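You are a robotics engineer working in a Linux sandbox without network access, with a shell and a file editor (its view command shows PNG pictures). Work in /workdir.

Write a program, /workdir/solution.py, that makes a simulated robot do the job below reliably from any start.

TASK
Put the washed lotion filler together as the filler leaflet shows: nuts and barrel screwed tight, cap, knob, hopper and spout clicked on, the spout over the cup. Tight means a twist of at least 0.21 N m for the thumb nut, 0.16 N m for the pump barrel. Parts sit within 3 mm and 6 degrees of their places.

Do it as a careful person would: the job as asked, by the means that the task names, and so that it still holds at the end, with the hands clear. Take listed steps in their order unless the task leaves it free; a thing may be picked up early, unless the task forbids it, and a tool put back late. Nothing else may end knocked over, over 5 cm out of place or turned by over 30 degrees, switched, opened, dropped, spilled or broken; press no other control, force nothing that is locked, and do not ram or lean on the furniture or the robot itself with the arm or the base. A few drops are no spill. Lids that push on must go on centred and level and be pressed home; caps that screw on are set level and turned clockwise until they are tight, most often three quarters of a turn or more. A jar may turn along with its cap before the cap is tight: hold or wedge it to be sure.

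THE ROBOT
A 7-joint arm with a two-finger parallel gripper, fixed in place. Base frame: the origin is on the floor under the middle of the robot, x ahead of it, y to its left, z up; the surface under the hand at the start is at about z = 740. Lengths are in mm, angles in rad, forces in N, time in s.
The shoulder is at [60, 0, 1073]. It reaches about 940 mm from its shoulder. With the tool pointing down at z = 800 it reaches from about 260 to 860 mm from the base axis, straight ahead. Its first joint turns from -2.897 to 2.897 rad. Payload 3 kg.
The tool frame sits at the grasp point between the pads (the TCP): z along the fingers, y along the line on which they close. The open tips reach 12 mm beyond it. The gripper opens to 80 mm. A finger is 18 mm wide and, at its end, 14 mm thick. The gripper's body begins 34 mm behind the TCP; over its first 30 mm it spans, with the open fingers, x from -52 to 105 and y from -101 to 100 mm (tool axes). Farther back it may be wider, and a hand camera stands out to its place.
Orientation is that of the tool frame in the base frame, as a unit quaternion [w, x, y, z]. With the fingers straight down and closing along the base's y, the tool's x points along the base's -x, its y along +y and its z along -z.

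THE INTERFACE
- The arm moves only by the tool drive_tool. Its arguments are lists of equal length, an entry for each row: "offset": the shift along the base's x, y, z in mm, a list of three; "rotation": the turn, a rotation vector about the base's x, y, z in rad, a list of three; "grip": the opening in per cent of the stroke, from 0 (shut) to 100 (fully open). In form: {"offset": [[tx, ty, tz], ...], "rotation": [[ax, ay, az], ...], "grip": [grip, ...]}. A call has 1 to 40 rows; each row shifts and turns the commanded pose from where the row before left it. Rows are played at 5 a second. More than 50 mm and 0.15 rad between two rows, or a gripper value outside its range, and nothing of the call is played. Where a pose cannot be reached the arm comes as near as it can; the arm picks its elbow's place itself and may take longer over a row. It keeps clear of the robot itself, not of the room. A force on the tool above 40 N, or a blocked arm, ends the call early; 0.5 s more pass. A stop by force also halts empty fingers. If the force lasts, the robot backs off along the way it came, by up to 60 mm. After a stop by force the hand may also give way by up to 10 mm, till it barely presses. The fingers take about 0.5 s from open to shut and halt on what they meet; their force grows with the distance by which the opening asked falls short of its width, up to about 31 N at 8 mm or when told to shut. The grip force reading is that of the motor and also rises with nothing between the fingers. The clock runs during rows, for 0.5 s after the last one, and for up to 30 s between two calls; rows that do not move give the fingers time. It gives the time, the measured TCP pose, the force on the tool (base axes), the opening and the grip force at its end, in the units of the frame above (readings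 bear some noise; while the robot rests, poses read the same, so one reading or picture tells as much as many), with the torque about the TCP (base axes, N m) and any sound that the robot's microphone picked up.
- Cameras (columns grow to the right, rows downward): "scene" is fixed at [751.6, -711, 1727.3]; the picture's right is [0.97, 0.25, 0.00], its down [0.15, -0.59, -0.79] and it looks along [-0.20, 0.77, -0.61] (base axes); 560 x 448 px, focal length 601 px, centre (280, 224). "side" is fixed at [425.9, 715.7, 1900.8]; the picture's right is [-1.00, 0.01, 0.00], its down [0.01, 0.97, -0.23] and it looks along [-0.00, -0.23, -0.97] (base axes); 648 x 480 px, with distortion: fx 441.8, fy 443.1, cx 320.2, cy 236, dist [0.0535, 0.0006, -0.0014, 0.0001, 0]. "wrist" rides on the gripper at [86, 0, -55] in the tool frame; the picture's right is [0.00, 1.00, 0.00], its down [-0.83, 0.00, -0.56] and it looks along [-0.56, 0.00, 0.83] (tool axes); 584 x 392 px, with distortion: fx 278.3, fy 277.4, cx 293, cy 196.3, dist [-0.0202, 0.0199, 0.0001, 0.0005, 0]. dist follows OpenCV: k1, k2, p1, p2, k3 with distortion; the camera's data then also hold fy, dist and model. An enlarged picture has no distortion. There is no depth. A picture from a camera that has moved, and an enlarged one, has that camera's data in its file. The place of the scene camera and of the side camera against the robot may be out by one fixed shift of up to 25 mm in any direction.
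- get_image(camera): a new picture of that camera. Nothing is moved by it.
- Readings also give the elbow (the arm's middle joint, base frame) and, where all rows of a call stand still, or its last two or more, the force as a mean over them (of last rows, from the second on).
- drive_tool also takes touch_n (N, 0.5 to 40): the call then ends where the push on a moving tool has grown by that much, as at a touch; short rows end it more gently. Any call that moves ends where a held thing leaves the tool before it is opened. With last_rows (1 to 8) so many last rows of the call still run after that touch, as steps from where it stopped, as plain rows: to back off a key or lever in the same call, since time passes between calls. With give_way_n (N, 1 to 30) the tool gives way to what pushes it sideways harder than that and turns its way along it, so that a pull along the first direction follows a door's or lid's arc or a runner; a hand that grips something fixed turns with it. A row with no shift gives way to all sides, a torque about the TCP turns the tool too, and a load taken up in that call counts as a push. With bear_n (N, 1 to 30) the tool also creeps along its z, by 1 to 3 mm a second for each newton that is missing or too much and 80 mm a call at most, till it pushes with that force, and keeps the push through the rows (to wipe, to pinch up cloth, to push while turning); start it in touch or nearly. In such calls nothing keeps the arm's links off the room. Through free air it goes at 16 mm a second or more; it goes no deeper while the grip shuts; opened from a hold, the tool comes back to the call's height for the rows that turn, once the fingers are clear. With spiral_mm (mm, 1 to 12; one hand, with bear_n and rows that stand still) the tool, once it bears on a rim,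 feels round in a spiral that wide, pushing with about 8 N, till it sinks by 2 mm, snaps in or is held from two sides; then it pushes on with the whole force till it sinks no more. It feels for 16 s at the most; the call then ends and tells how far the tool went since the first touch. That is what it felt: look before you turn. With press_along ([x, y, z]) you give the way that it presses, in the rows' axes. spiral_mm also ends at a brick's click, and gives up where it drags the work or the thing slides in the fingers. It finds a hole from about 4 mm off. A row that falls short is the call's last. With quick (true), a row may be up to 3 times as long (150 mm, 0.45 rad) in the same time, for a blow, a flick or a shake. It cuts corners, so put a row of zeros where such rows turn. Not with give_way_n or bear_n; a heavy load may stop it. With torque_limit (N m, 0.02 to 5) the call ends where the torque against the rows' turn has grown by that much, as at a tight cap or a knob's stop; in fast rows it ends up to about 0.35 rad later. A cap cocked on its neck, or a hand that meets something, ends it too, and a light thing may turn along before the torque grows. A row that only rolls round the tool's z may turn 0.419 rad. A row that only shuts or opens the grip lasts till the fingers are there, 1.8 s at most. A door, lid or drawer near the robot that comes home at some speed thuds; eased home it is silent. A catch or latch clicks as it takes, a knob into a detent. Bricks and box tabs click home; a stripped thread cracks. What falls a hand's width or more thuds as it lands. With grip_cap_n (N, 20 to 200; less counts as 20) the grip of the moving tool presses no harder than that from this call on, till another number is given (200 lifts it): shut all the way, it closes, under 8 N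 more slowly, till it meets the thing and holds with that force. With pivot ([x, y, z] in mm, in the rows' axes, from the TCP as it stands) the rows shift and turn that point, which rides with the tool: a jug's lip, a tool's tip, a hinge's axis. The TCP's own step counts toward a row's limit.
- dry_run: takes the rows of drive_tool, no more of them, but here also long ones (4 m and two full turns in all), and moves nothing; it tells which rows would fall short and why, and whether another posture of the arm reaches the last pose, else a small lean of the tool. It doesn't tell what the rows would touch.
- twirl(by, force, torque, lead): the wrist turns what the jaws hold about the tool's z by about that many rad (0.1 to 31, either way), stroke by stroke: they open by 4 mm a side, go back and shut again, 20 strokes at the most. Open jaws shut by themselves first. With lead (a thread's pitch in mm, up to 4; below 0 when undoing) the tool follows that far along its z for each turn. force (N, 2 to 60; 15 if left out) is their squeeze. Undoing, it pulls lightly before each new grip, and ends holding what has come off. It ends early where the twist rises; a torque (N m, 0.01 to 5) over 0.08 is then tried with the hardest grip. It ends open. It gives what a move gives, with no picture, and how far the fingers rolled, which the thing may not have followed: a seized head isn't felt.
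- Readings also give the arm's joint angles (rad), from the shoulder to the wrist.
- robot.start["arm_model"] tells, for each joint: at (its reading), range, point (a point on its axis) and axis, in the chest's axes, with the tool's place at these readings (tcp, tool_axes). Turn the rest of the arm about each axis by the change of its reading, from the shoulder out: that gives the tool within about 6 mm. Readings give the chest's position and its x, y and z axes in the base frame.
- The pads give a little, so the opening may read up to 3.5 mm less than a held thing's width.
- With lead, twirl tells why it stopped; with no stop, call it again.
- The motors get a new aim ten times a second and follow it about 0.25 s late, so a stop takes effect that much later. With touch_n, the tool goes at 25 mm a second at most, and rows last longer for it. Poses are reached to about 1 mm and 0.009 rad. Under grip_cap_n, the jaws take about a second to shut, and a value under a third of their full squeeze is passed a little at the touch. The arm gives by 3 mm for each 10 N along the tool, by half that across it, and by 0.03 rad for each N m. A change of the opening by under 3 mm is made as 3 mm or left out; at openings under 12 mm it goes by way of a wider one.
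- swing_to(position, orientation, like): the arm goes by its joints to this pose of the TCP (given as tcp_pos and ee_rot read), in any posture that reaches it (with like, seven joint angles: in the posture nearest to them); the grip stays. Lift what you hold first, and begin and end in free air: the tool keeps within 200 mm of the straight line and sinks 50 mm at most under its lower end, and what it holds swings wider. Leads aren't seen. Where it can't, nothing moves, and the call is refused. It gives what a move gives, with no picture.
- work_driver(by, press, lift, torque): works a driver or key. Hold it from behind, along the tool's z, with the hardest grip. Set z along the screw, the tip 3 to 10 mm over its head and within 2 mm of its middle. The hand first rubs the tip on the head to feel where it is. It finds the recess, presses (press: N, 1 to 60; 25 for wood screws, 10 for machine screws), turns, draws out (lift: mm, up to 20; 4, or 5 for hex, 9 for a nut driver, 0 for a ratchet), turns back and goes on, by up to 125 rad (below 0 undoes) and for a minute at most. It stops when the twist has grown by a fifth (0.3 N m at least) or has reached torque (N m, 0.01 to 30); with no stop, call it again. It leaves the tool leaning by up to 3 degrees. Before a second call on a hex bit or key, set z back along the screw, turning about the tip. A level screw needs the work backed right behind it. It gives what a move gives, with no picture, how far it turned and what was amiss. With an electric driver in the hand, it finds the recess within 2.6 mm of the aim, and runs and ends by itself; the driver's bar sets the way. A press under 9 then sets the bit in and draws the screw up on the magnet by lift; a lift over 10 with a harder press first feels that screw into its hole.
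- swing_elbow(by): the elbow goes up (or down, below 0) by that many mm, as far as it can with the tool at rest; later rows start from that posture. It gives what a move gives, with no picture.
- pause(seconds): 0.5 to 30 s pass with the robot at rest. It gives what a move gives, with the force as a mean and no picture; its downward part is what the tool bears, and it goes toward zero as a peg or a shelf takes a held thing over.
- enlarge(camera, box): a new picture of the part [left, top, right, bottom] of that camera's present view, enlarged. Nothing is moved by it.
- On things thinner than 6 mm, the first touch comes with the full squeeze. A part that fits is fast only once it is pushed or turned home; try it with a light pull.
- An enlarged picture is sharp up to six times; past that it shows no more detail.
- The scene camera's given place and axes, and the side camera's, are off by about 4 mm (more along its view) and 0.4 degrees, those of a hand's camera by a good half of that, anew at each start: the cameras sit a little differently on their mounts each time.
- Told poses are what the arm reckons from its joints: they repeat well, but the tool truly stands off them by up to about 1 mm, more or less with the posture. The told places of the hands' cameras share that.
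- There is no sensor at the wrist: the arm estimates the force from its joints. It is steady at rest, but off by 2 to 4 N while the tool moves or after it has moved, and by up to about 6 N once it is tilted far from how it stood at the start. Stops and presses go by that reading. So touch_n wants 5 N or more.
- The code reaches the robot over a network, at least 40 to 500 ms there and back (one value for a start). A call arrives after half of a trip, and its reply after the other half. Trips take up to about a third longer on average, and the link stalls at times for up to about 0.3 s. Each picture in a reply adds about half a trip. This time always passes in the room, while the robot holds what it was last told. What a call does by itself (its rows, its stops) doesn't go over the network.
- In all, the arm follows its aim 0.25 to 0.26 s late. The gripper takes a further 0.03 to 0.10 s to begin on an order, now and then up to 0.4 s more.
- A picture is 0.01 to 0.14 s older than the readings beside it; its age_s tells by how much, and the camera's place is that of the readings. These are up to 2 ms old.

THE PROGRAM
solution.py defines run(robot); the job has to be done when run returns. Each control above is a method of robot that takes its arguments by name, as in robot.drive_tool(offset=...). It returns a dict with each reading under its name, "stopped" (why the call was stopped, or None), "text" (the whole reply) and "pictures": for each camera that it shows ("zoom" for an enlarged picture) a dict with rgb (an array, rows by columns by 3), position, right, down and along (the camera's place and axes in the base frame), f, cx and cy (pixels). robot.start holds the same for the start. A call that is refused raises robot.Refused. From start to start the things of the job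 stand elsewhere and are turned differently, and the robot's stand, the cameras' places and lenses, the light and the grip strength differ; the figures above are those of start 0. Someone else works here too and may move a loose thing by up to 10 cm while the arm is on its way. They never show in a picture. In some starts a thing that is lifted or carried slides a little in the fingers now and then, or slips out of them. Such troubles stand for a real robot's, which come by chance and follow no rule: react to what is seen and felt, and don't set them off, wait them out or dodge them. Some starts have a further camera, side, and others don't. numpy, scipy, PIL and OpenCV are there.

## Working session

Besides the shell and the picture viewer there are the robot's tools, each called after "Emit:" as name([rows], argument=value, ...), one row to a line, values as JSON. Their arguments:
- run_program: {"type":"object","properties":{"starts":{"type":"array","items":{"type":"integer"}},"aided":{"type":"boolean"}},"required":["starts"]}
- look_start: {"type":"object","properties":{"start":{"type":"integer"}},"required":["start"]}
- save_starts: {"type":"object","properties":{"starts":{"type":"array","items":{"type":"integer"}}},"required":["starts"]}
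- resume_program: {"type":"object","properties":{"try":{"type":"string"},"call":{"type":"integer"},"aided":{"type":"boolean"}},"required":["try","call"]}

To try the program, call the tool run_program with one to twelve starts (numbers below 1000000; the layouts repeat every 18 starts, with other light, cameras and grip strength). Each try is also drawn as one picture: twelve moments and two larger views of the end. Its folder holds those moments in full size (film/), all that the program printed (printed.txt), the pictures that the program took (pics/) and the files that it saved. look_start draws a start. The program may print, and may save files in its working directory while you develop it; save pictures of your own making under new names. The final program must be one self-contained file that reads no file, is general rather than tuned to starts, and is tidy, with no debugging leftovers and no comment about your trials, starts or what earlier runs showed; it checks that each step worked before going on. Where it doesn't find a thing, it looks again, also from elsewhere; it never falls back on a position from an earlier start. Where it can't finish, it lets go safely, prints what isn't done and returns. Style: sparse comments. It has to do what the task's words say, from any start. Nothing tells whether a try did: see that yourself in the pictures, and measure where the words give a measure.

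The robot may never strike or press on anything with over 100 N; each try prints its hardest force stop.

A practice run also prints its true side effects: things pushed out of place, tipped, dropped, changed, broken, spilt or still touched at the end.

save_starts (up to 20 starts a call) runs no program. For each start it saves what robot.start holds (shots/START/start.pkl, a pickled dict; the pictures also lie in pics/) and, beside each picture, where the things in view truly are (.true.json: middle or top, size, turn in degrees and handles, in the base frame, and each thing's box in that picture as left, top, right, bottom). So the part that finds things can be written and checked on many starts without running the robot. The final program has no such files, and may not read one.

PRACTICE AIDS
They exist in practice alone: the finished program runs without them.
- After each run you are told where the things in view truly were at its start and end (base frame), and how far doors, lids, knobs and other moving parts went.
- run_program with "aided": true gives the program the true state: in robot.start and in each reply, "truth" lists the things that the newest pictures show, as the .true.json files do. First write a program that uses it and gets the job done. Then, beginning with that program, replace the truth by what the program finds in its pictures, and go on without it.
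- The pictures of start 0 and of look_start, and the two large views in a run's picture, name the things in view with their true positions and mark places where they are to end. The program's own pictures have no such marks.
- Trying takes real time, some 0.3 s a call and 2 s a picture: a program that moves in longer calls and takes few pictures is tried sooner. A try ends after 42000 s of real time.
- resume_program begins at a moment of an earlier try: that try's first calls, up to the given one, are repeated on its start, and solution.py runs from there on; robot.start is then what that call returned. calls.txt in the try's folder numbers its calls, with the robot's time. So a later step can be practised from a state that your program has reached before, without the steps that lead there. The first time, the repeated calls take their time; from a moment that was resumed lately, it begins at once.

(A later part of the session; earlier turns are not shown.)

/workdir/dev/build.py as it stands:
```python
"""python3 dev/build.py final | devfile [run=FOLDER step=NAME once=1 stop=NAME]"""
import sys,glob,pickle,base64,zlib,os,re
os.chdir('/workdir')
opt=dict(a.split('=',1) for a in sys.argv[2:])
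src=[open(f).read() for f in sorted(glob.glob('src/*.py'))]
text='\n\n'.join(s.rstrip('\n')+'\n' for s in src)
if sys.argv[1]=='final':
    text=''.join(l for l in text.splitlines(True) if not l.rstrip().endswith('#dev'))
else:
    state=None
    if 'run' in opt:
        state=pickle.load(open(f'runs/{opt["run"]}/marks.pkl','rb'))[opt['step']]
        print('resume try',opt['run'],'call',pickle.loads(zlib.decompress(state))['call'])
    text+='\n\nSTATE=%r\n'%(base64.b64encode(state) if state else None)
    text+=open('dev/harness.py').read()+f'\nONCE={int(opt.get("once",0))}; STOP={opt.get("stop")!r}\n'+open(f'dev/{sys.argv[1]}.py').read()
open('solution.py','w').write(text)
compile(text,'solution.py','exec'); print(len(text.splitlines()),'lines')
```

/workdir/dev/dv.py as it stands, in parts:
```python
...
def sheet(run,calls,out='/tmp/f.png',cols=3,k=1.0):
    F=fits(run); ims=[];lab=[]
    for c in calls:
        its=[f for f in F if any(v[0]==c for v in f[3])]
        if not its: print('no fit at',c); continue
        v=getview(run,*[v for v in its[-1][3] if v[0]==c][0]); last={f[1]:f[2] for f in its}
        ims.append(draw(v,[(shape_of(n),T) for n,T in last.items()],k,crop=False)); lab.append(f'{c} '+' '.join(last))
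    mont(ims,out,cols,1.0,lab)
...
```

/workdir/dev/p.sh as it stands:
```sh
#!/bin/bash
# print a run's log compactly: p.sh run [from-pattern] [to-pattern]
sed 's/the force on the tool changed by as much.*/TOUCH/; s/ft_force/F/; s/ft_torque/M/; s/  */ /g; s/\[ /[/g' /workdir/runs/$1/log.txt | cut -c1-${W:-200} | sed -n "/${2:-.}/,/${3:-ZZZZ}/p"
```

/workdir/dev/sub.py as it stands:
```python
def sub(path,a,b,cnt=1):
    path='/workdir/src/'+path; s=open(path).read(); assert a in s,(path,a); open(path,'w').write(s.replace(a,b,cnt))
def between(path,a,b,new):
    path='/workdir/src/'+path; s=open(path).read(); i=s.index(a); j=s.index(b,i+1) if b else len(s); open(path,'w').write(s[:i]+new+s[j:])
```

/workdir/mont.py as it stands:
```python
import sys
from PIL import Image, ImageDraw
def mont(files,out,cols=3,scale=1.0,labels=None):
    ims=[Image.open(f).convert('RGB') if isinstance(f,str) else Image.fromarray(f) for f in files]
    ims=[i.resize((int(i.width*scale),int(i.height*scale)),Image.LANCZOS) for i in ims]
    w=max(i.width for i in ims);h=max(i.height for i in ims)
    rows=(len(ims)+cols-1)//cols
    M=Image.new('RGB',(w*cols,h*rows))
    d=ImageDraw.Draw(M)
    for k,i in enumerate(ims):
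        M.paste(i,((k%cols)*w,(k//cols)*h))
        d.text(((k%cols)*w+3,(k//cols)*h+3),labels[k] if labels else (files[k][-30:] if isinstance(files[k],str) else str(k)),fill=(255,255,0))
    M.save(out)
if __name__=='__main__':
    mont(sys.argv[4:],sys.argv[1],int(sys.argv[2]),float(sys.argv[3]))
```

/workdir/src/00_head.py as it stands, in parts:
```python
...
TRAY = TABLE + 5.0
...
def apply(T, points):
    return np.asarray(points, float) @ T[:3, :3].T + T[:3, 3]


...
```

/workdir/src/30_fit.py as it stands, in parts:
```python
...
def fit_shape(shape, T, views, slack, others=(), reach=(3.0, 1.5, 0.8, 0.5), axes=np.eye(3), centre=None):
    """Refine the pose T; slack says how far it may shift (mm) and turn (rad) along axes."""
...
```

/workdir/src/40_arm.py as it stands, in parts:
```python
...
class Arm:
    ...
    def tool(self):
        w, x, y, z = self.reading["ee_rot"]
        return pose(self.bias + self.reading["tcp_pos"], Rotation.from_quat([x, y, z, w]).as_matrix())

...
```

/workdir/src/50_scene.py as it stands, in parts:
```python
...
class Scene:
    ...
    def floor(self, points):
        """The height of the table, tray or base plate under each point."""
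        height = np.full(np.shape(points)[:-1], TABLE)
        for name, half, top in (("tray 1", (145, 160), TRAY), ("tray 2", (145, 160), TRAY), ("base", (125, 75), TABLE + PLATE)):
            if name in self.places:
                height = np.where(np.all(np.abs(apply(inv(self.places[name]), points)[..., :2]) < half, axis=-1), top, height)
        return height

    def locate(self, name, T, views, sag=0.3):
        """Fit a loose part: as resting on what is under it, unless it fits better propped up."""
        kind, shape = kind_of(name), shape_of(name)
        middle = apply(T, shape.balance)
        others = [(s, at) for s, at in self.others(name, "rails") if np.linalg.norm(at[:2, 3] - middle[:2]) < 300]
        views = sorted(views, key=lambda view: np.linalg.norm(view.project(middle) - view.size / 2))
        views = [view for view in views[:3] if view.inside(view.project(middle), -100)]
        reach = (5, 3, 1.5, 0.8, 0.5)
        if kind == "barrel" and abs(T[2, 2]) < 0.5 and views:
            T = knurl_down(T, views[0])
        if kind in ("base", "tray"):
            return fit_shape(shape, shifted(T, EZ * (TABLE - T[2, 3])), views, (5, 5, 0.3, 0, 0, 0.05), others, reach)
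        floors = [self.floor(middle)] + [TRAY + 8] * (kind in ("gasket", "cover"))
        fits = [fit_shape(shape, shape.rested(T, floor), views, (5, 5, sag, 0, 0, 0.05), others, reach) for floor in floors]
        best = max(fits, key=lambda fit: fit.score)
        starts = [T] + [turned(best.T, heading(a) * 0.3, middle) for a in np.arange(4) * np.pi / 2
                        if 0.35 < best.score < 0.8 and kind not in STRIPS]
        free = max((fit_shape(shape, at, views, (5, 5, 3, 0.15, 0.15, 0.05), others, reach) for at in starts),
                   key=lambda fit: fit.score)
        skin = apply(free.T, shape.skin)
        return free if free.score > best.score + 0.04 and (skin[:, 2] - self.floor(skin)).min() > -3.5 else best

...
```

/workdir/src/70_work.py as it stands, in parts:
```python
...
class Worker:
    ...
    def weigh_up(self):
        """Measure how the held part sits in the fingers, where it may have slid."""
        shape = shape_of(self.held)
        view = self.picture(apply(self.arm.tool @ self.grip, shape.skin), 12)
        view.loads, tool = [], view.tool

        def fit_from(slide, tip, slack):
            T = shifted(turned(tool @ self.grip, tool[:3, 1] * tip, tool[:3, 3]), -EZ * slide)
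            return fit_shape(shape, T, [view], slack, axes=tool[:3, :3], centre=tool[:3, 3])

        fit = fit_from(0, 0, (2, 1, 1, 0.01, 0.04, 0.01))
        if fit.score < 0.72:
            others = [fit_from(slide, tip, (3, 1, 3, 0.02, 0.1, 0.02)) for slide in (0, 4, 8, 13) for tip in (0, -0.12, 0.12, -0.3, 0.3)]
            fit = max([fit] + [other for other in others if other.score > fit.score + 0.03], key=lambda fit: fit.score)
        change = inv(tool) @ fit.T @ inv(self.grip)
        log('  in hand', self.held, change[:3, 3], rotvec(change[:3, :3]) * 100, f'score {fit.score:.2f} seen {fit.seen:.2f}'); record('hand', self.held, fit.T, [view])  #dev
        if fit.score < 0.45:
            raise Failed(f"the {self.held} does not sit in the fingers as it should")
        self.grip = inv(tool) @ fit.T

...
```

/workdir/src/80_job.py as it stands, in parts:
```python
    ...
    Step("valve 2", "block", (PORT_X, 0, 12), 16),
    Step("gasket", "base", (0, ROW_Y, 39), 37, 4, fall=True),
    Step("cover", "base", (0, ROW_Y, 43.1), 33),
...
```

Emit:
resume_program(try="025_start0", call=34, aided=true)

```text
start 0: the program ran to its end; ended at 1547 s after 575 calls; force stops 1, the hardest at 40 N; side effects: none; picture: runs/026_start0/film.png
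truly, at the start (base frame, mm): filler base middle [361.0, 452.0, 777.0], turned -46.0 degrees; valve block middle [213.0, 739.0, 759.0], turned -45.0 degrees; check valve middle [-35.0, 633.0, 759.0], turned 179.0 degrees; check valve middle [46.0, 601.0, 759.0], turned 134.0 degrees; gasket middle [103.0, 629.0, 755.0], turned -45.0 degrees; port cover middle [158.0, 684.0, 766.0], turned -45.0 degrees; piston middle [576.0, 221.0, 812.0], turned -45.0 degrees; dose collar middle [602.0, 112.0, 753.0], turned -135.0 degrees; drip cup middle [415.0, 220.0, 756.0], turned -117.0 degrees; hopper lid middle [501.0, 309.0, 760.0], turned -5.0 degrees; thumb nut middle [74.0, 553.0, 753.0], turned -45.0 degrees; thumb nut middle [213.0, 385.0, 748.0], turned -146.0 degrees; pump barrel middle [647.0, 292.0, 792.0], turned -45.0 degrees; barrel cap middle [498.0, 143.0, 754.0], turned -45.0 degrees; plunger knob middle [534.0, 97.0, 758.0], turned 118.0 degrees; spout middle [657.0, 210.0, 754.0], turned 82.0 degrees
truly, at the end (base frame, mm): filler base middle [361.0, 451.0, 777.0], turned -46.0 degrees; valve block middle [390.0, 479.0, 765.0], turned -46.0 degrees; check valve middle [428.0, 440.0, 777.0], turned 153.0 degrees; check valve middle [350.0, 518.0, 777.0], turned 110.0 degrees; gasket middle [390.0, 479.0, 781.0], turned -46.0 degrees; port cover middle [389.0, 480.0, 796.0], turned -46.0 degrees; piston middle [390.0, 479.0, 872.0], turned -6.0 degrees; dose collar middle [390.0, 479.0, 902.0], turned -173.0 degrees; drip cup middle [375.0, 387.0, 762.0], turned -26.0 degrees; hopper lid middle [501.0, 309.0, 760.0], turned -5.0 degrees; thumb nut middle [320.0, 551.0, 801.0], turned -61.0 degrees; thumb nut middle [459.0, 407.0, 801.0], turned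 134.0 degrees; pump barrel middle [389.0, 480.0, 841.0], turned 14.0 degrees; barrel cap middle [389.0, 480.0, 885.0], turned 15.0 degrees; plunger knob middle [390.0, 479.0, 939.0], turned 161.0 degrees; spout middle [463.0, 450.0, 826.0], turned 104.0 degrees
[609] spout: there is no hold on the spout
[609] Stopped: there is no hold on the spout. Not done: spout, hopper, lid.
end 609 calls 1547 s, cpu 70
```

```bash
cd /workdir && W=230 dev/p.sh 026_start0 | grep -v "twirl rolled\| trim \|travel" 
```

```text
[34 0s] == mark block cpu 0
[37 54s] plan block merit 0.92 seat (array([0., 0., 22.]), 0.0, 12)
[41 68s] sight block [211.56 739.83 743.64] z[0. 0. 100.] yaw-45.1 moved [-0.66 1.08 -1.13] score 1.00 seen 0.81
[43 72s] sight block [211.62 739.87 743.5 ] z[0. 0. 100.] yaw-45.1 moved [0.06 0.04 -0.14] score 0.99 seen 0.81
[48 80s] gripped block 50.0 31.0 off [0.11 0.07 -1.64] [0.94 -1.24 -0.02]
[50 82s] in hand block [0.28 0.03 -0.06] [-0.05 -0.19 0.19] score 0.98 seen 0.40
[55 90s] target base [71. 27. 20.] [-29. -70. 20.] moved [-1.26 0.63 -1.02] yaw -45.72 score 0.91 seen 0.37
[57 92s] in hand block [-0.01 0.01 -0.05] [0.07 -0.06 -0.04] score 0.98 seen 0.40
[60 99s] > drive_tool {'touch_n': 7} | F: [-0.2, -1.9, -0.4] opening: 50.0 stopped in row 5: TOUCH
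[60 99s] sink gap -0.08 off [0.04 0.19] [-0.2 -1.9 -0.4]
[64 105s] confirm block [-0.01 0.05 0.12] [-0.01 -0.22 0.24] score 0.98 seen 0.74
[64 105s] truth block [389.0, 480.0, 765.0] [751.0, 779.0] yaw -46.0 tilt 0 
[64 105s] == mark valve 1 cpu 2
[64 105s] plan valve 1 merit 0.52 seat (array([0. , 0. , 32.5]), 0.0, 12)
[68 114s] sight valve 1 [45.3 602.15 744.22] z[0. 0. 100.] yaw-96.6 moved [-0.06 1.12 -0.73] score 0.95 seen 1.00
[70 117s] sight valve 1 [45.24 602.35 743.82] z[0. 0. 100.] yaw-96.6 moved [-0.06 0.2 -0.4 ] score 0.93 seen 1.00
[75 126s] gripped valve 1 10.8 31.3 off [-0.22 -0.29 0.12] [0.59 -0.5 1.25]
[77 128s] in hand valve 1 [-0.24 -0.11 -0.36] [0.34 -0.2 0. ] score 0.91 seen 0.65
[84 139s] target block [39. -11. 20.] [-47. -18. 50.] moved [1.47 -0.08 0.56] yaw -45.72 score 0.92 seen 0.20
[87 144s] in hand valve 1 [0.03 0.1 -0.02] [0.2 -0.12 0. ] score 0.88 seen 0.65
[90 149s] > drive_tool {'touch_n': 7} | F: [-0.5, -1.5, 2.1] opening: 10.8 stopped in row 5: TOUCH
[90 149s] sink gap -0.07 off [-0.77 0.16] [-0.5 -1.5 2.1]
[94 155s] confirm valve 1 [-0.41 -0.61 -0.33] [0.17 -0.11 -0. ] score 0.91 seen 0.35
[94 155s] truth valve [-35.0, 633.0, 759.0] [745.0, 774.0] yaw 179.0 tilt 0 
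[94 155s] truth valve [350.0, 518.0, 777.0] [763.0, 792.0] yaw 110.0 tilt 0 
[94 155s] == mark valve 2 cpu 4
[94 155s] plan valve 2 merit 0.52 seat (array([0. , 0. , 32.5]), 0.0, 12)
[98 164s] sight valve 2 [-35.98 634.07 744.11] z[0. 0. 100.] yaw-50.1 moved [0.11 1.14 -0.87] score 0.94 seen 1.00
[100 167s] sight valve 2 [-35.94 634. 744.44] z[0. 0. 100.] yaw-50.1 moved [0.04 -0.07 0.33] score 0.93 seen 1.00
[104 174s] gripped valve 2 10.8 30.8 off [0.2 -0.43 -0.63] [-1.2 -0.39 1.41]
[106 176s] in hand valve 2 [-0.1 -0.09 0.12] [0.22 -0.01 -0. ] score 0.89 seen 0.65
[112 188s] target block [8. 29. 20.] [-76. -10. 20.] moved [0.28 0.51 -0.79] yaw -45.72 score 0.96 seen 0.21
[116 194s] in hand valve 2 [-0.04 0.06 0.02] [0.13 -0.03 0. ] score 0.84 seen 0.65
[120 200s] > drive_tool {'touch_n': 7} | F: [0.2, -1.2, 1.0] opening: 10.8 stopped in row 5: TOUCH
[120 200s] sink gap 0.59 off [0.33 0.95] [0.2 -1.2 1. ]
[124 206s] confirm valve 2 [-0.15 0.19 1.07] [-0.08 -0.08 -0. ] score 0.92 seen 0.37
[124 206s] truth valve [428.0, 441.0, 777.0] [763.0, 792.0] yaw 154.0 tilt 0 
[124 206s] truth valve [350.0, 519.0, 777.0] [763.0, 792.0] yaw 110.0 tilt 0 
[124 206s] == mark gasket cpu 6
[124 206s] plan gasket merit 0.91 seat (array([0., 0., 9.]), 0.0, 12)
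[128 215s] sight gasket [101.04 630. 751.8 ] z[0. 0. 100.] yaw-45.1 moved [-0.67 0.92 -0.91] score 1.00 seen 0.81
[130 218s] sight gasket [100.92 630.06 751.5 ] z[0. 0. 100.] yaw-45.1 moved [-0.12 0.06 -0.3 ] score 0.99 seen 0.81
[134 225s] gripped gasket 49.6 31.2 off [0.99 -0.01 -0.51] [-0.25 -2. -1.08]
[136 227s] in hand gasket [0.13 -0.02 -0.1 ] [-0.13 0.12 0.22] score 0.98 seen 0.58
[141 235s] target base [71. 28. 20.] [-8. -49. 20.] moved [0.11 0.04 0.04] yaw -45.67 score 0.89 seen 0.35
[143 237s] in hand gasket [-0.01 0.01 0.01] [-0.01 0. 0.01] score 0.98 seen 0.58
[147 244s] > drive_tool {'touch_n': 7} | F: [-0.6, -1.1, 0.5] opening: 49.6 stopped in row 8: the force on the tool passed its limit at 40 N (the readings are from after the stop); the commanded pose is now the measured one
[147 244s] sink gap 0.69 off [0.44 -0.23] [-0.6 -1.1 0.5]
[151 250s] confirm gasket [0.15 0.17 -0.12] [-0.02 0.12 0.02] score 0.97 seen 0.64
[151 250s] truth gasket [390.0, 480.0, 781.0] [779.0, 783.0] yaw -46.0 tilt 0 
[151 250s] == mark cover cpu 8
[151 250s] plan cover merit 0.93 seat (array([0., 0., 13.]), 0.0, 12)
[155 258s] sight cover [156.24 684.95 751.21] z[0. 0. 100.] yaw-45.1 moved [-0.75 1.01 -1.55] score 0.94 seen 0.86
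[157 262s] sight cover [156.23 684.96 751.36] z[0. 0. 100.] yaw-45.1 moved [-0.02 0.01 0.15] score 0.91 seen 0.86
[161 269s] gripped cover 50.0 30.9 off [0.14 -0.61 0.28] [0.19 -1.5 1.1 ]
[163 271s] in hand cover [0.04 -0.04 0.02] [-0.09 0.18 0.13] score 0.90 seen 0.58
[168 279s] target base [71. 28. 20.] [-29. -70. 20.] moved [-0.03 -0.05 -0.01] yaw -45.69 score 0.90 seen 0.34
[170 281s] in hand cover [0.01 0.01 0.01] [-0.02 0.06 0.01] score 0.89 seen 0.58
[175 290s] sink gap -0.26 off [0.02 0.47] [-0.9 -2. 4.2]
[179 295s] confirm cover [-0.34 0.38 -0.48] [-0.02 -0.15 0.14] score 0.84 seen 0.79
[179 295s] truth cover [389.0, 480.0, 796.0] [783.0, 809.0] yaw -46.0 tilt 0 
[179 295s] == mark nut 1 cpu 10
[179 295s] plan nut 1 merit 0.99 seat (array([0., 0., 15.]), 0.0, 12.0)
[183 305s] sight nut 1 [73.83 553.43 744.69] z[0. 0. 100.] yaw86.8 moved [0.49 0.55 -0.24] score 0.89 seen 1.00
[185 308s] sight nut 1 [73.7 553.52 744.55] z[0. 0. 100.] yaw86.8 moved [-0.13 0.09 -0.14] score 0.89 seen 1.00
[189 315s] gripped nut 1 28.7 30.5 off [0.46 0.28 0.09] [-0.07 -0.55 2.09]
[191 317s] in hand nut 1 [-0.33 -0.03 0.45] [0. 0.57 -0. ] score 0.90 seen 0.76
[196 324s] target base [-70. 31. 20.] [70. 29. 20.] moved [1.55 0.48 0.24] yaw -45.69 score 0.93 seen 0.12
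[198 326s] in hand nut 1 [-0.16 0.02 0.12] [-0.01 -0.24 0. ] score 0.92 seen 0.76
[201 330s] > drive_tool {'touch_n': 7} | F: [0.1, -1.5, 1.7] opening: 28.7 stopped in row 5: TOUCH
[201 330s] sink gap -0.37 off [0.05 0.03] [0.1 -1.5 1.7]
[205 336s] confirm nut 1 [0.03 -0.45 0.21] [0.07 -0.04 -0. ] score 0.89 seen 1.00
[205 336s] truth nut [320.0, 551.0, 809.0] [800.0, 817.0] yaw -44.0 tilt 0 
[205 336s] truth nut [213.0, 385.0, 748.0] [740.0, 757.0] yaw -146.0 tilt 0 
[205 336s] sector 21 stroke 1.8
[252 600s] > twirl {'by': np.float64(1.8000000000000014), 'force': 15, 'torque': 0.3, 'lead': 1.25} | F: [0.8, -0.6, -0.2] mean force: [0.8, -0.64, -0.24] opening: 45.8 fingers rolled: 0.192 strokes: 2 stopped: the twist at the wr
[254 602s] confirm nut 1 [0.16 -1.42 1.36] [0.36 -0.27 0. ] score 0.83 seen 0.79
[254 602s] truth nut [320.0, 551.0, 801.0] [793.0, 810.0] yaw -61.0 tilt 0 
[254 602s] truth nut [213.0, 385.0, 748.0] [740.0, 757.0] yaw -146.0 tilt 0 
[254 602s] == mark nut 2 cpu 13
[257 611s] plan nut 2 merit 0.99 seat (array([0., 0., 15.]), 0.0, 12.0)
[261 625s] sight nut 2 [212.51 385.38 740.24] z[0. 0. 100.] yaw-150.0 moved [-0.12 -0.72 0.27] score 0.89 seen 1.00
[263 629s] sight nut 2 [212.56 385.41 740.21] z[0. 0. 100.] yaw-150.0 moved [0.05 0.03 -0.03] score 0.89 seen 1.00
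[266 634s] gripped nut 2 28.9 30.8 off [0.18 0.03 0.66] [-0.24 -0.33 1.37]
[268 636s] in hand nut 2 [-1.12 -0.04 0.49] [-0.06 0.84 0. ] score 0.93 seen 0.76
[273 644s] target base [46. -60. 20.] [12. 75. 20.] moved [0.69 -1.54 0.33] yaw -45.69 score 0.87 seen 0.12
[275 646s] in hand nut 2 [-0.34 0.03 0.27] [0.08 -0.52 -0. ] score 0.90 seen 0.76
[279 652s] > drive_tool {'touch_n': 7} | F: [0.5, -0.8, 2.1] opening: 28.7 stopped in row 5: TOUCH
[279 652s] sink gap -0.24 off [0.07 0.21] [0.5 -0.8 2.1]
[283 658s] confirm nut 2 [0.07 -0.47 0.4 ] [0.07 0.02 -0. ] score 0.86 seen 1.00
[283 658s] truth nut [320.0, 551.0, 801.0] [793.0, 810.0] yaw -61.0 tilt 0 
[283 658s] truth nut [459.0, 408.0, 809.0] [800.0, 817.0] yaw 151.0 tilt 0 
[283 658s] sector 14 stroke 1.1
[357 1030s] > twirl {'by': np.float64(1.1000000000000014), 'force': 15, 'torque': 0.3, 'lead': 1.25} | F: [-0.5, -1.1, 0.4] mean force: [-0.44, -1.07, 0.3] opening: 45.8 fingers rolled: 0.908 strokes: 2 stopped: the twist at the w
[359 1032s] confirm nut 2 [0.34 -0.76 0.15] [0.02 -0.03 0. ] score 0.81 seen 0.79
[359 1032s] truth nut [320.0, 551.0, 801.0] [793.0, 810.0] yaw -61.0 tilt 0 
[359 1032s] truth nut [459.0, 407.0, 801.0] [793.0, 810.0] yaw 134.0 tilt 0 
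[359 1032s] == mark barrel cpu 16
[359 1032s] plan barrel merit 0.97 seat (array([0., 0., 86.]), 0.0, 12)
[362 1037s] sight barrel [647.37 291.87 743.84] z[0. 0. 100.] yaw-100.6 moved [1.15 -0.55 -1.15] score 0.89 seen 1.00
[364 1040s] sight barrel [647.35 291.77 743.75] z[0. 0. 100.] yaw-100.6 moved [-0.02 -0.1 -0.09] score 0.84 seen 1.00
[368 1047s] gripped barrel 37.8 30.8 off [-0.27 -0.01 -0.03] [1.15 -0.99 1.29]
[370 1049s] in hand barrel [0.19 -0.1 -0.2 ] [0.41 0.06 0. ] score 0.81 seen 0.90
[376 1061s] target cover [15. 26. 20.] [-76. 10. 20.] moved [1.99 -0.56 -0.13] yaw -45.69 score 0.93 seen 0.37
[378 1063s] in hand barrel [-0.03 0.02 -0. ] [-0.01 -0.39 -0. ] score 0.86 seen 0.90
[382 1069s] > drive_tool {'touch_n': 7} | F: [0.0, -1.3, 1.4] opening: 37.8 stopped in row 4: TOUCH
[382 1069s] sink gap 0.22 off [-0.78 0.01] [0. -1.3 1.4]
[386 1074s] confirm barrel [0.07 0.07 -0.78] [0.01 -0.02 -0. ] score 0.87 seen 1.00
[386 1074s] truth barrel [389.0, 480.0, 847.0] [799.0, 894.0] yaw 10.0 tilt 0 
[386 1074s] sector 49 stroke 1.8
[404 1170s] > twirl {'by': np.float64(1.8000000000000018), 'force': 15, 'torque': 0.25, 'lead': 3.0} | F: [0.0, -1.8, 1.4] mean force: [-0.05, -1.87, 1.21] opening: 57.4 fingers rolled: 1.1 strokes: 3 stopped: the twist at the wri
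[406 1172s] confirm barrel [0.35 -0.01 -0.72] [0.01 -0.06 -0. ] score 0.91 seen 0.90
[406 1172s] truth barrel [389.0, 480.0, 841.0] [793.0, 888.0] yaw 14.0 tilt 0 
[406 1172s] == mark piston cpu 18
[409 1177s] plan piston merit 0.47 seat (array([0., 0., 128.]), 0.0, 12)
[412 1188s] sight piston [576.93 221.29 744.21] z[0. 0. 100.] yaw170.6 moved [1.34 -0.23 -0.74] score 0.90 seen 0.91
[414 1192s] sight piston [577.08 221.38 743.57] z[0. 0. 100.] yaw170.6 moved [0.15 0.09 -0.64] score 0.91 seen 0.90
[419 1200s] gripped piston 9.7 30.8 off [-0.98 0.66 -0.55] [0.37 -1.14 1.46]
[421 1202s] in hand piston [0.33 0. 0.03] [-0.27 0.19 0. ] score 0.90 seen 0.88
[426 1210s] target barrel [15. 26. 20.] [-76. 10. 20.] moved [-0.1 0.27 -0.11] yaw -45.69 score 0.89 seen 0.78
[428 1212s] in hand piston [0.13 0. -0.09] [0.19 0.22 -0. ] score 0.89 seen 0.88
[433 1222s] sink gap 0.13 off [-0.94 0.01] [-0.6 -2. 5.7]
[437 1228s] confirm piston [0.16 -0.03 0.14] [0.08 0.02 0. ] score 0.90 seen 0.36
[437 1228s] truth piston [389.0, 479.0, 872.0] [805.0, 940.0] yaw -6.0 tilt 0 
[437 1228s] == mark cap cpu 21
[437 1228s] plan cap merit 0.93 seat (array([0., 0., 18.]), 0.0, 12)
[440 1240s] sight cap [499.1 143.04 743.97] z[0. 0. 100.] yaw-105.3 moved [1.03 -0.83 -0.94] score 0.85 seen 1.00
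[442 1243s] sight cap [499.16 143.17 743.69] z[0. 0. 100.] yaw-105.3 moved [0.07 0.13 -0.28] score 0.86 seen 1.00
[445 1249s] gripped cap 44.3 31.1 off [0.22 0.28 -2.39] [-0.45 -0.83 1.84]
[447 1251s] in hand cap [0.36 -0.01 -0.28] [0.12 -0.27 0. ] score 0.87 seen 0.78
[452 1259s] target piston [15. 26. 20.] [-76. 10. 20.] moved [-0.28 -0.24 0.6 ] yaw -45.69 score 0.90 seen 0.34
[454 1261s] in hand cap [0.04 -0. -0.01] [0.07 0.01 0. ] score 0.92 seen 0.78
[457 1267s] sink gap -0.11 off [-0.15 -0.12] [0.1 -0.9 2.4]
[461 1272s] confirm cap [-0.26 0.48 1.13] [-0.09 -0.03 0. ] score 0.87 seen 0.58
[461 1272s] truth cap [390.0, 480.0, 886.0] [877.0, 895.0] yaw 15.0 tilt 0 
[466 1282s] > drive_tool {'touch_n': 6} | F: [0.4, -1.0, 1.7] opening: 15.6 stopped in row 3: TOUCH
[466 1282s] tips touch 1.7 [0. 0. -1.]
[475 1294s] > drive_tool {} | F: [0.6, 0.0, 17.2] mean force: [0.63, -0.03, 17.11] opening: 15.6 heard: snap
[475 1294s] pressed 1.5 [0.2 0.86 15.52] 'snap'
[477 1298s] == mark collar cpu 23
[477 1298s] plan collar merit 0.89 seat (array([0., 0., 18.]), 0.0, 12)
[480 1308s] sight collar [602.08 112.03 744.21] z[0. 0. 100.] yaw-8.8 moved [1.06 -0.64 -0.75] score 0.98 seen 1.00
[482 1311s] sight collar [602.14 112.16 744.09] z[0. 0. 100.] yaw-8.8 moved [0.06 0.13 -0.12] score 0.97 seen 1.00
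[486 1318s] gripped collar 23.0 31.1 off [0.27 -0.1 -1.23] [0.48 -0.55 1.7 ]
[488 1320s] in hand collar [-0.22 -0.04 -0.02] [-0.05 0.28 -0. ] score 0.97 seen 0.65
[494 1330s] target piston [0. 0. 20.] [-10. -76. 50.] moved [0.18 -2.05 -0.01] yaw -45.69 score 0.92 seen 0.34
[497 1334s] in hand collar [-0.02 0.01 0.01] [0.01 -0.03 -0. ] score 0.89 seen 0.65
[501 1342s] sink gap -0.44 off [0.54 0.12] [-0.9 -0.7 6.2]
[505 1348s] confirm collar [0.39 0.25 0.4 ] [-0.05 0.09 0. ] score 1.00 seen 0.65
[505 1348s] truth collar [390.0, 479.0, 902.0] [894.0, 910.0] yaw -172.0 tilt 0 
[505 1348s] == mark knob cpu 24
[505 1348s] plan knob merit 0.98 seat (array([0., 0., 21.]), 0.0, 12)
[508 1359s] sight knob [534.96 97.5 743.76] z[0. 0. 100.] yaw-43.6 moved [0.79 -0.14 -1.14] score 0.91 seen 1.00
[510 1362s] sight knob [535.04 97.5 743.65] z[0. 0. 100.] yaw-43.6 moved [0.08 -0. -0.11] score 0.86 seen 1.00
[514 1369s] gripped knob 31.0 31.3 off [0.05 0.11 -0.02] [-0.09 -1.13 2.91]
[516 1371s] in hand knob [-1.12 -0.03 0.93] [-0.14 1.06 0. ] score 0.81 seen 0.69
[522 1380s] target piston [0. 0. 20.] [-45. 62. 50.] moved [-0.28 2.19 0. ] yaw -45.69 score 0.93 seen 0.28
[525 1384s] in hand knob [-0.24 -0.01 0.17] [-0.1 -0.13 0. ] score 0.80 seen 0.69
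[528 1389s] sink gap -1.88 off [0.42 -0.38] [0.6 -0.3 5.3]
[537 1400s] > drive_tool {} | F: [0.6, 0.3, 18.3] mean force: [0.65, 0.31, 18.39] opening: 31.0 heard: snap
[537 1400s] pressed 1.2 [-0.18 0.43 13.1 ] 'snap'
[542 1407s] confirm knob [0.37 0.35 -0.66] [0.01 -0. 0. ] score 0.88 seen 1.00
[542 1407s] truth knob [390.0, 479.0, 939.0] [926.0, 953.0] yaw 161.0 tilt 0 
[542 1407s] == mark cup cpu 25
[542 1407s] plan cup merit 0.96 seat (array([0., 0., 19.]), 0.0, 12)
[545 1420s] sight cup [415.45 218.64 743.76] z[-0. -0. 100.] yaw21.1 moved [0.91 -1.63 0.52] score 0.96 seen 1.00
[547 1424s] sight cup [415.4 218.63 743.69] z[-0. -0. 100.] yaw21.1 moved [-0.05 -0. -0.07] score 0.94 seen 1.00
[551 1430s] gripped cup 50.7 30.7 off [0.05 0.14 -1.24] [0.5 -0.67 1.6 ]
[553 1432s] in hand cup [0.44 -0.03 -0.38] [-0.21 0.05 -0. ] score 0.89 seen 0.91
[561 1447s] target base [-60. 36. 50.] [34. -20. 50.] moved [-0.12 0.64 -0.03] yaw -45.69 score 0.64 seen 0.09
[565 1454s] in hand cup [0.22 0.01 -0.15] [-0.06 0.21 0. ] score 0.84 seen 0.92
[568 1458s] > drive_tool {'touch_n': 7} | F: [-0.7, -1.1, -0.2] opening: 50.7 stopped in row 4: TOUCH
[568 1458s] sink gap 1.75 off [-0.02 -0.58] [-0.7 -1.1 -0.2]
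[569 1460s] sink gap 1.24 off [0.15 -0.42] [-0.4 -4. 8.9]
[573 1465s] confirm cup [0.25 -0.05 -0.62] [-0.18 -0.04 0. ] score 0.90 seen 1.00
[573 1465s] truth cup [375.0, 387.0, 762.0] [751.0, 773.0] yaw -26.0 tilt 0 
[573 1465s] == mark spout cpu 27
[573 1465s] plan spout merit 0.04 via cover [428.12 441.22 792.14] z[0. 0. 100.] yaw104.3 (array([-5.32, 0.53, 21.72]), 1.1, 12)
[577 1487s] sight spout [626.09 249.8 756.6 ] z[98.75 -15.73 0. ] yaw80.9 moved [-1.38 0.05 -0.24] score 0.69 seen 1.00
[579 1490s] sight spout [626.17 249.74 756.48] z[98.77 -15.64 0. ] yaw81.0 moved [0.08 -0.07 -0.12] score 0.69 seen 1.00
[584 1499s] gripped spout 23.0 31.0 off [-0.13 -0.34 1.93] [0.62 -1.49 2.23]
[586 1501s] in hand spout [-0.05 0.05 0. ] [0.12 -0.35 -0.19] score 0.71 seen 0.92
[594 1519s] target cover [74. -19. 50.] [-65. -40. 50.] moved [-1.48 -1.23 -1.19] yaw -45.69 score 0.82 seen 0.15
[598 1527s] in hand spout [0.18 -0.05 0. ] [-0.11 -1.3 -0.05] score 0.76 seen 0.93
[602 1533s] sink gap -0.70 off [0.14 -0.08] [-1.1 -1.3 0.6]
[605 1539s] plan spout merit 0.33 seat (array([0., -50., 59.]), 0.25, 12)
[608 1545s] sight spout [414.53 443.92 756.67] z[47.27 4.84 87.99] yaw103.8 moved [-12.35 4.02 -39.27] score 0.78 seen 0.42
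[609 1547s] plan spout merit 0.00 seat None
[609 1547s] !! spout: there is no hold on the spout
[609 1547s] !! Stopped: there is no hold on the spout. Not done: spout, hopper, lid.
```

```bash
cd /workdir && python3 -c "
exec(open('dev/dv.py').read())
sheet('026_start0',[579,586,591,594,598,608],cols=3,k=1.0)
"; W=230 dev/p.sh 026_start0 "mark spout"
```

```text
no fit at 591
[573 1465s] == mark spout cpu 27
[573 1465s] plan spout merit 0.04 via cover [428.12 441.22 792.14] z[0. 0. 100.] yaw104.3 (array([-5.32, 0.53, 21.72]), 1.1, 12)
[576 1487s] travel [682.51 240.92 829.03] top 905 miss [1.64 0.35] dq 0.31
[577 1487s] sight spout [626.09 249.8 756.6 ] z[98.75 -15.73 0. ] yaw80.9 moved [-1.38 0.05 -0.24] score 0.69 seen 1.00
[579 1490s] sight spout [626.17 249.74 756.48] z[98.77 -15.64 0. ] yaw81.0 moved [0.08 -0.07 -0.12] score 0.69 seen 1.00
[580 1492s] trim [-0.41 0.13 0.22] [-0.6 -5.15 -0.11]
[581 1494s] trim [0.57 -0.37 -0.32] [1.92 2.93 -0.73]
[582 1495s] trim [0.31 0.26 -0.14] [2.67 1.08 -1.25]
[584 1499s] gripped spout 23.0 31.0 off [-0.13 -0.34 1.93] [0.62 -1.49 2.23]
[586 1501s] in hand spout [-0.05 0.05 0. ] [0.12 -0.35 -0.19] score 0.71 seen 0.92
[589 1515s] travel [502.78 414.95 881.39] top 921 miss [2.92 0.23] dq 0.07
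[593 1519s] travel [364.31 394.31 881.39] top 882 miss [2.59 0.24] dq 0.08
[594 1519s] target cover [74. -19. 50.] [-65. -40. 50.] moved [-1.48 -1.23 -1.19] yaw -45.69 score 0.82 seen 0.15
[597 1527s] travel [427.64 433.07 850.2 ] top 924 miss [2.88 0.24] dq 0.02
[598 1527s] in hand spout [0.18 -0.05 0. ] [-0.11 -1.3 -0.05] score 0.76 seen 0.93
[599 1529s] trim [-1.35 0.79 0. ] [-2.28 1.44 0. ]
[600 1530s] trim [-0.85 0.09 0. ] [-1.48 0.75 0. ]
[601 1532s] trim [-0.15 0.29 0. ] [-1.3 -1.64 0. ]
[602 1533s] sink gap -0.70 off [0.14 -0.08] [-1.1 -1.3 0.6]
[605 1539s] plan spout merit 0.33 seat (array([0., -50., 59.]), 0.25, 12)
[607 1545s] travel [493.37 456.81 927.6 ] top 928 miss [2.94 0.17] dq 0.07
[608 1545s] sight spout [414.53 443.92 756.67] z[47.27 4.84 87.99] yaw103.8 moved [-12.35 4.02 -39.27] score 0.78 seen 0.42
[609 1547s] plan spout merit 0.00 seat None
[609 1547s] !! spout: there is no hold on the spout
[609 1547s] !! Stopped: there is no hold on the spout. Not done: spout, hopper, lid.
```

View /tmp/f.png

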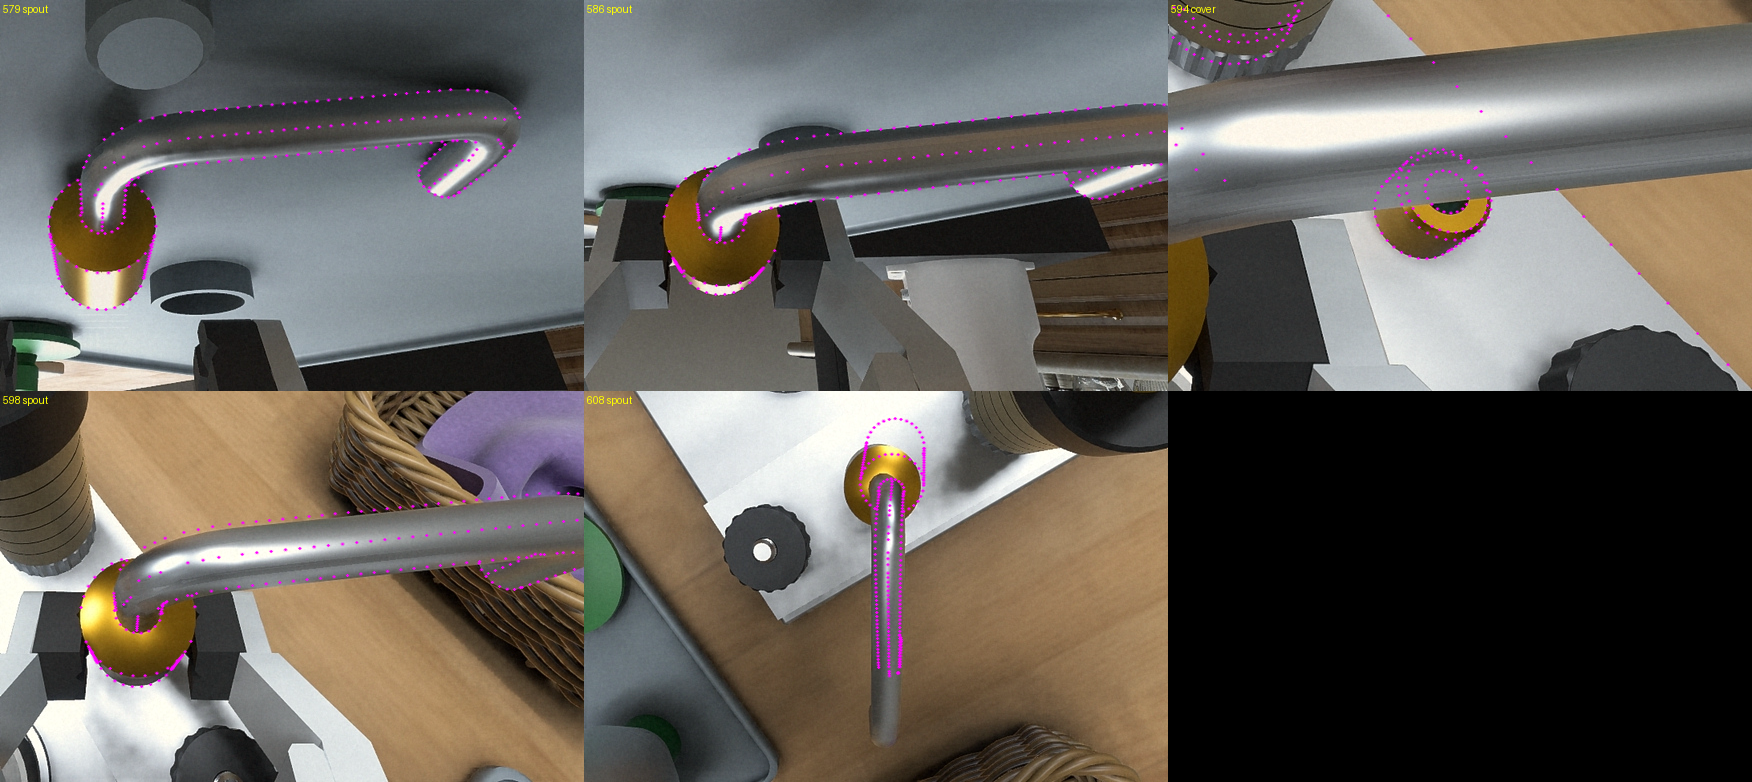

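View /workdir/runs/026_start0/film.png

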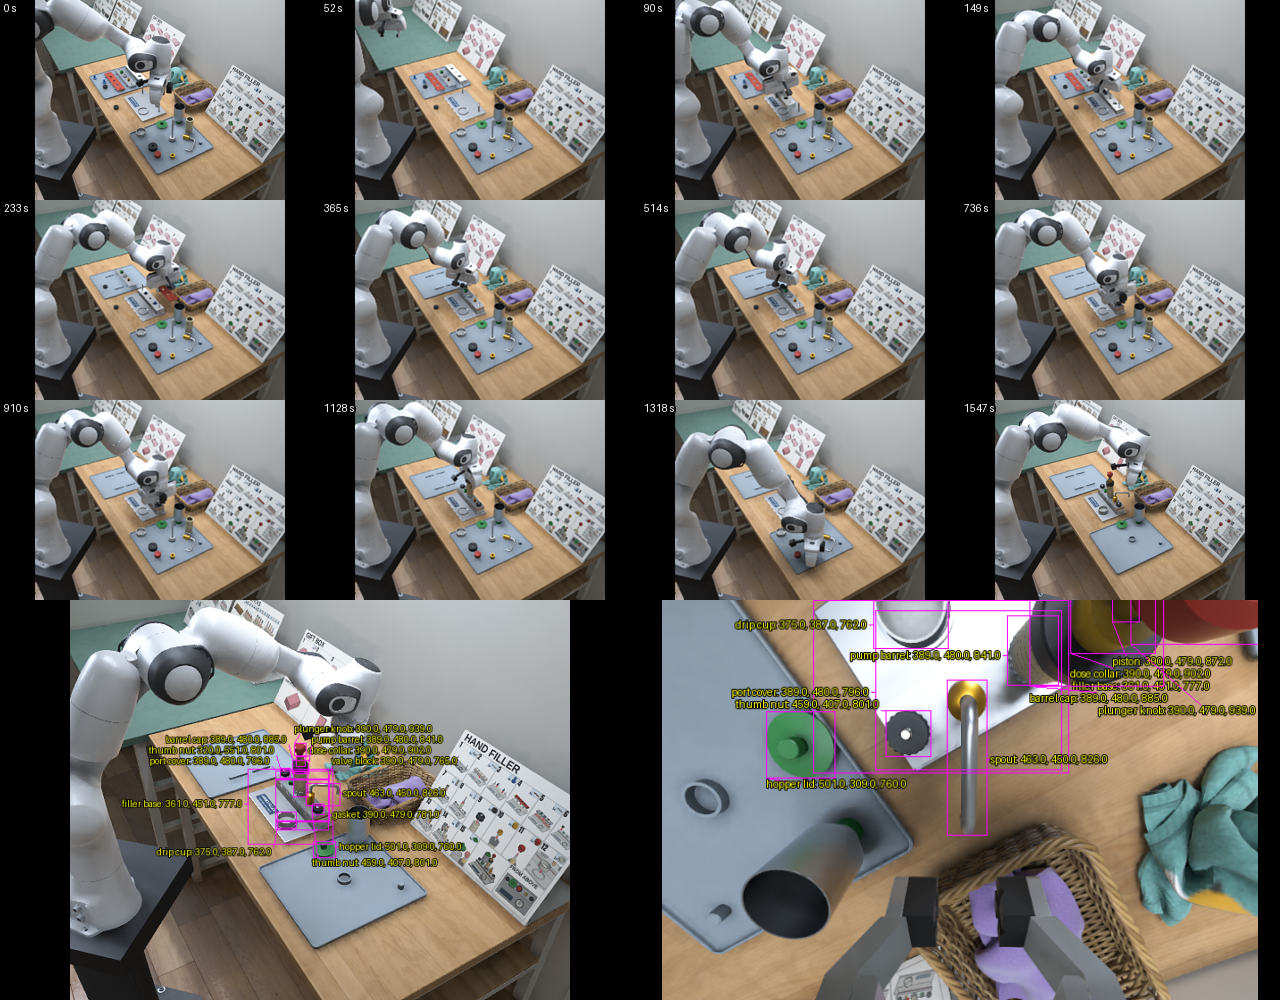

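```bash
cd /workdir && cat > /tmp/e.py <<'EOF'
exec(open('/workdir/dev/sub.py').read())
sub('50_scene.py',"""        floors = [self.floor(middle)] + [TRAY + 8] * (kind in ("gasket", "cover"))
""","""        if apply(T, shape.skin)[:, 2].min() > TRAY + 25:
            return fit_shape(shape, T, views, (2, 2, 1.5, 0.03, 0.03, 0.1), others, reach)
        floors = [self.floor(middle)] + [TRAY + 8] * (kind in ("gasket", "cover"))
""")
sub('70_work.py',"""        fit = fit_from(0, 0, (2, 1, 1, 0.01, 0.04, 0.01))
""","""        roll = 0.05 if self.held == "spout" else 0.01
        fit = fit_from(0, 0, (2, 1, 1, roll, 0.04, roll))
""")
sub('70_work.py',"(3, 1, 3, 0.02, 0.1, 0.02))","(3, 1, 3, 2 * roll, 0.1, 2 * roll))")
sub('70_work.py',"return fit_shape(shape, T, [view], slack, axes=tool[:3, :3], centre=tool[:3, 3])","return fit_shape(shape, T, [view], slack, reach=(5, 3, 1.5, 0.8, 0.5), axes=tool[:3, :3], centre=tool[:3, 3])")
sub('80_job.py','37, 4, fall=True','37, 7, fall=True')
EOF
python3 /tmp/e.py && python3 dev/build.py job once=1 run=026_start0 step=spout
```

```text
resume try 026_start0 call 573
1866 lines
```

Emit:
resume_program(try="026_start0", call=573, aided=true)

```text
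start 0: the program ran to its end; ended at 1640 s after 84 calls; force stops 1, the hardest at 40 N; side effects: none; picture: runs/027_start0/film.png
truly, at the start (base frame, mm): filler base middle [361.0, 452.0, 777.0], turned -46.0 degrees; valve block middle [213.0, 739.0, 759.0], turned -45.0 degrees; check valve middle [-35.0, 633.0, 759.0], turned 179.0 degrees; check valve middle [46.0, 601.0, 759.0], turned 134.0 degrees; gasket middle [103.0, 629.0, 755.0], turned -45.0 degrees; port cover middle [158.0, 684.0, 766.0], turned -45.0 degrees; piston middle [576.0, 221.0, 812.0], turned -45.0 degrees; dose collar middle [602.0, 112.0, 753.0], turned -135.0 degrees; drip cup middle [415.0, 220.0, 756.0], turned -117.0 degrees; hopper lid middle [501.0, 309.0, 760.0], turned -5.0 degrees; thumb nut middle [74.0, 553.0, 753.0], turned -45.0 degrees; thumb nut middle [213.0, 385.0, 748.0], turned -146.0 degrees; pump barrel middle [647.0, 292.0, 792.0], turned -45.0 degrees; barrel cap middle [498.0, 143.0, 754.0], turned -45.0 degrees; plunger knob middle [534.0, 97.0, 758.0], turned 118.0 degrees; spout middle [657.0, 210.0, 754.0], turned 82.0 degrees
truly, at the end (base frame, mm): filler base middle [361.0, 451.0, 777.0], turned -46.0 degrees; valve block middle [390.0, 479.0, 765.0], turned -46.0 degrees; check valve middle [428.0, 440.0, 777.0], turned 153.0 degrees; check valve middle [350.0, 518.0, 777.0], turned 110.0 degrees; gasket middle [390.0, 479.0, 781.0], turned -46.0 degrees; port cover middle [389.0, 480.0, 796.0], turned -46.0 degrees; piston middle [390.0, 479.0, 872.0], turned -6.0 degrees; dose collar middle [390.0, 479.0, 902.0], turned -173.0 degrees; drip cup middle [375.0, 387.0, 762.0], turned -26.0 degrees; hopper lid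 middle [501.0, 309.0, 760.0], turned -5.0 degrees; thumb nut middle [320.0, 551.0, 801.0], turned -61.0 degrees; thumb nut middle [459.0, 407.0, 801.0], turned 134.0 degrees; pump barrel middle [389.0, 480.0, 841.0], turned 14.0 degrees; barrel cap middle [389.0, 480.0, 885.0], turned 15.0 degrees; plunger knob middle [390.0, 479.0, 939.0], turned 161.0 degrees; spout middle [403.0, 416.0, 827.0], turned -45.0 degrees
[657] hopper: the hopper is not where it was
[657] Stopped: the hopper is not where it was. Not done: hopper, lid.
end 657 calls 1640 s, cpu 20
```

```bash
cd /workdir && W=230 dev/p.sh 027_start0 "mark spout" | tail -42
```

```text
[592 1517s] target cover [74. -19. 50.] [-65. -40. 50.] moved [-1.21 -1.45 -1.07] yaw -45.69 score 0.84 seen 0.14
[595 1524s] travel [428.02 432.55 850.91] top 924 miss [1.93 0.29] dq 0.02
[596 1524s] in hand spout [0.22 -0.02 0.05] [-0.13 -1.15 0.07] score 0.75 seen 0.93
[597 1526s] trim [-0.85 0.82 0. ] [-2.33 1.14 0. ]
[598 1528s] trim [-0.65 0.72 0. ] [-2.38 1.72 0. ]
[599 1529s] trim [0.15 0.62 0. ] [-1.09 0.61 0. ]
[600 1530s] sink gap -0.66 off [-0.15 -0.32] [-1.7 0.2 2.5]
[603 1536s] plan spout merit 0.33 seat (array([0., -50., 59.]), 0.25, 12)
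[605 1542s] travel [492.73 456.87 926.85] top 927 miss [1.37 0.45] dq 0.04
[606 1542s] sight spout [428.33 439.85 795.61] z[3.06 4.12 99.87] yaw103.0 moved [1.87 0.08 0.48] score 0.70 seen 1.00
[608 1546s] sight spout [428.28 439.78 794.56] z[5.64 5.08 99.71] yaw103.0 moved [-0.05 -0.07 -1.05] score 0.75 seen 1.00
[609 1548s] trim [0.53 0. -0.16] [-2.32 0.64 0.65]
[610 1549s] trim [0.5 0.09 -0.16] [5.2 3.46 -2. ]
[611 1550s] trim [0.57 0.15 -0.19] [-2.05 0.77 0.55]
[613 1554s] gripped spout 8.0 30.3 off [-0.68 -0.02 1.26] [0.93 -1.87 1.07]
[615 1556s] in hand spout [-0.14 0.09 0.26] [-0.28 0.08 -0.28] score 0.70 seen 0.97
[618 1572s] travel [397.76 355.61 888.25] top 1008 miss [1.51 0.41] dq 0.1
[622 1578s] travel [461.69 375.93 918.25] top 938 miss [2.1 0.41] dq 0.09
[623 1578s] target cover [6. -50. 20.] [70. -29. 50.] moved [-1.15 -0.68 0.76] yaw -45.69 score 0.87 seen 0.23
[626 1585s] travel [390.23 404.52 889.01] top 959 miss [2.03 0.41] dq 0.08
[627 1585s] in hand spout [-0.06 -0.1 0.39] [-0.18 -0.36 -0.04] score 0.78 seen 0.97
[628 1587s] trim [-1.41 0.17 0. ] [3.07 -2.56 0. ]
[629 1589s] trim [-0.91 0.27 0. ] [-0.76 6.87 0. ]
[630 1590s] trim [0.29 0.17 0. ] [-3.55 -3.39 0. ]
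[632 1594s] > drive_tool {'touch_n': 7} | F: [-1.2, -1.8, 2.8] opening: 8.0 stopped in row 6: TOUCH
[632 1594s] sink gap 0.15 off [-0.07 0.13] [-1.2 -1.8 2.8]
[636 1599s] confirm spout [0.06 -0.93 -0.17] [0.33 0.02 -1.87] score 0.69 seen 1.00
[636 1599s] truth spout [401.0, 415.0, 826.0] [788.0, 864.0] yaw -46.0 tilt 5 
[639 1612s] travel [467.47 463.18 881.12] top 966 miss [1.81 0.63] dq 0.05
[641 1617s] trim [-0.76 -0.89 0. ] [4.2 -0.25 0. ]
[642 1619s] trim [0.04 -0.69 0. ] [2.44 -0.72 0. ]
[643 1620s] trim [-0.06 -0.29 0. ] [3.23 -0.5 0. ]
[644 1622s] > drive_tool {'touch_n': 6} | F: [0.3, -0.9, 1.6] opening: 12.0 stopped in row 6: TOUCH
[644 1622s] tips touch 3.7 [-0.65 -0.38 -0.66]
[652 1632s] > drive_tool {} | F: [1.9, -0.1, 16.7] mean force: [1.86, -0.13, 16.75] opening: 12.0 heard: snap
[652 1632s] pressed 1.5 [1.6 0.82 15.5 ] 'snap'
[654 1636s] == mark hopper cpu 19
[654 1636s] plan hopper merit 0.78 seat (array([0. , 0. , 103.85]), 0.25, 12)
[656 1640s] travel [596.15 367.98 921.52] top 922 miss [0.52 0.57] dq 0.03
[657 1640s] sight hopper [583.68 358.22 740.72] z[0. 0. 100.] yaw64.9 moved [2.75 0.86 -4.28] score 0.53 seen 1.00
[657 1640s] !! hopper: the hopper is not where it was
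[657 1640s] !! Stopped: the hopper is not where it was. Not done: hopper, lid.
```

```bash
cd /workdir && python3 -c "
exec(open('dev/dv.py').read())
sheet('027_start0',[608,636,657],cols=3,k=1.1)
"
```

```text
(no output)
```

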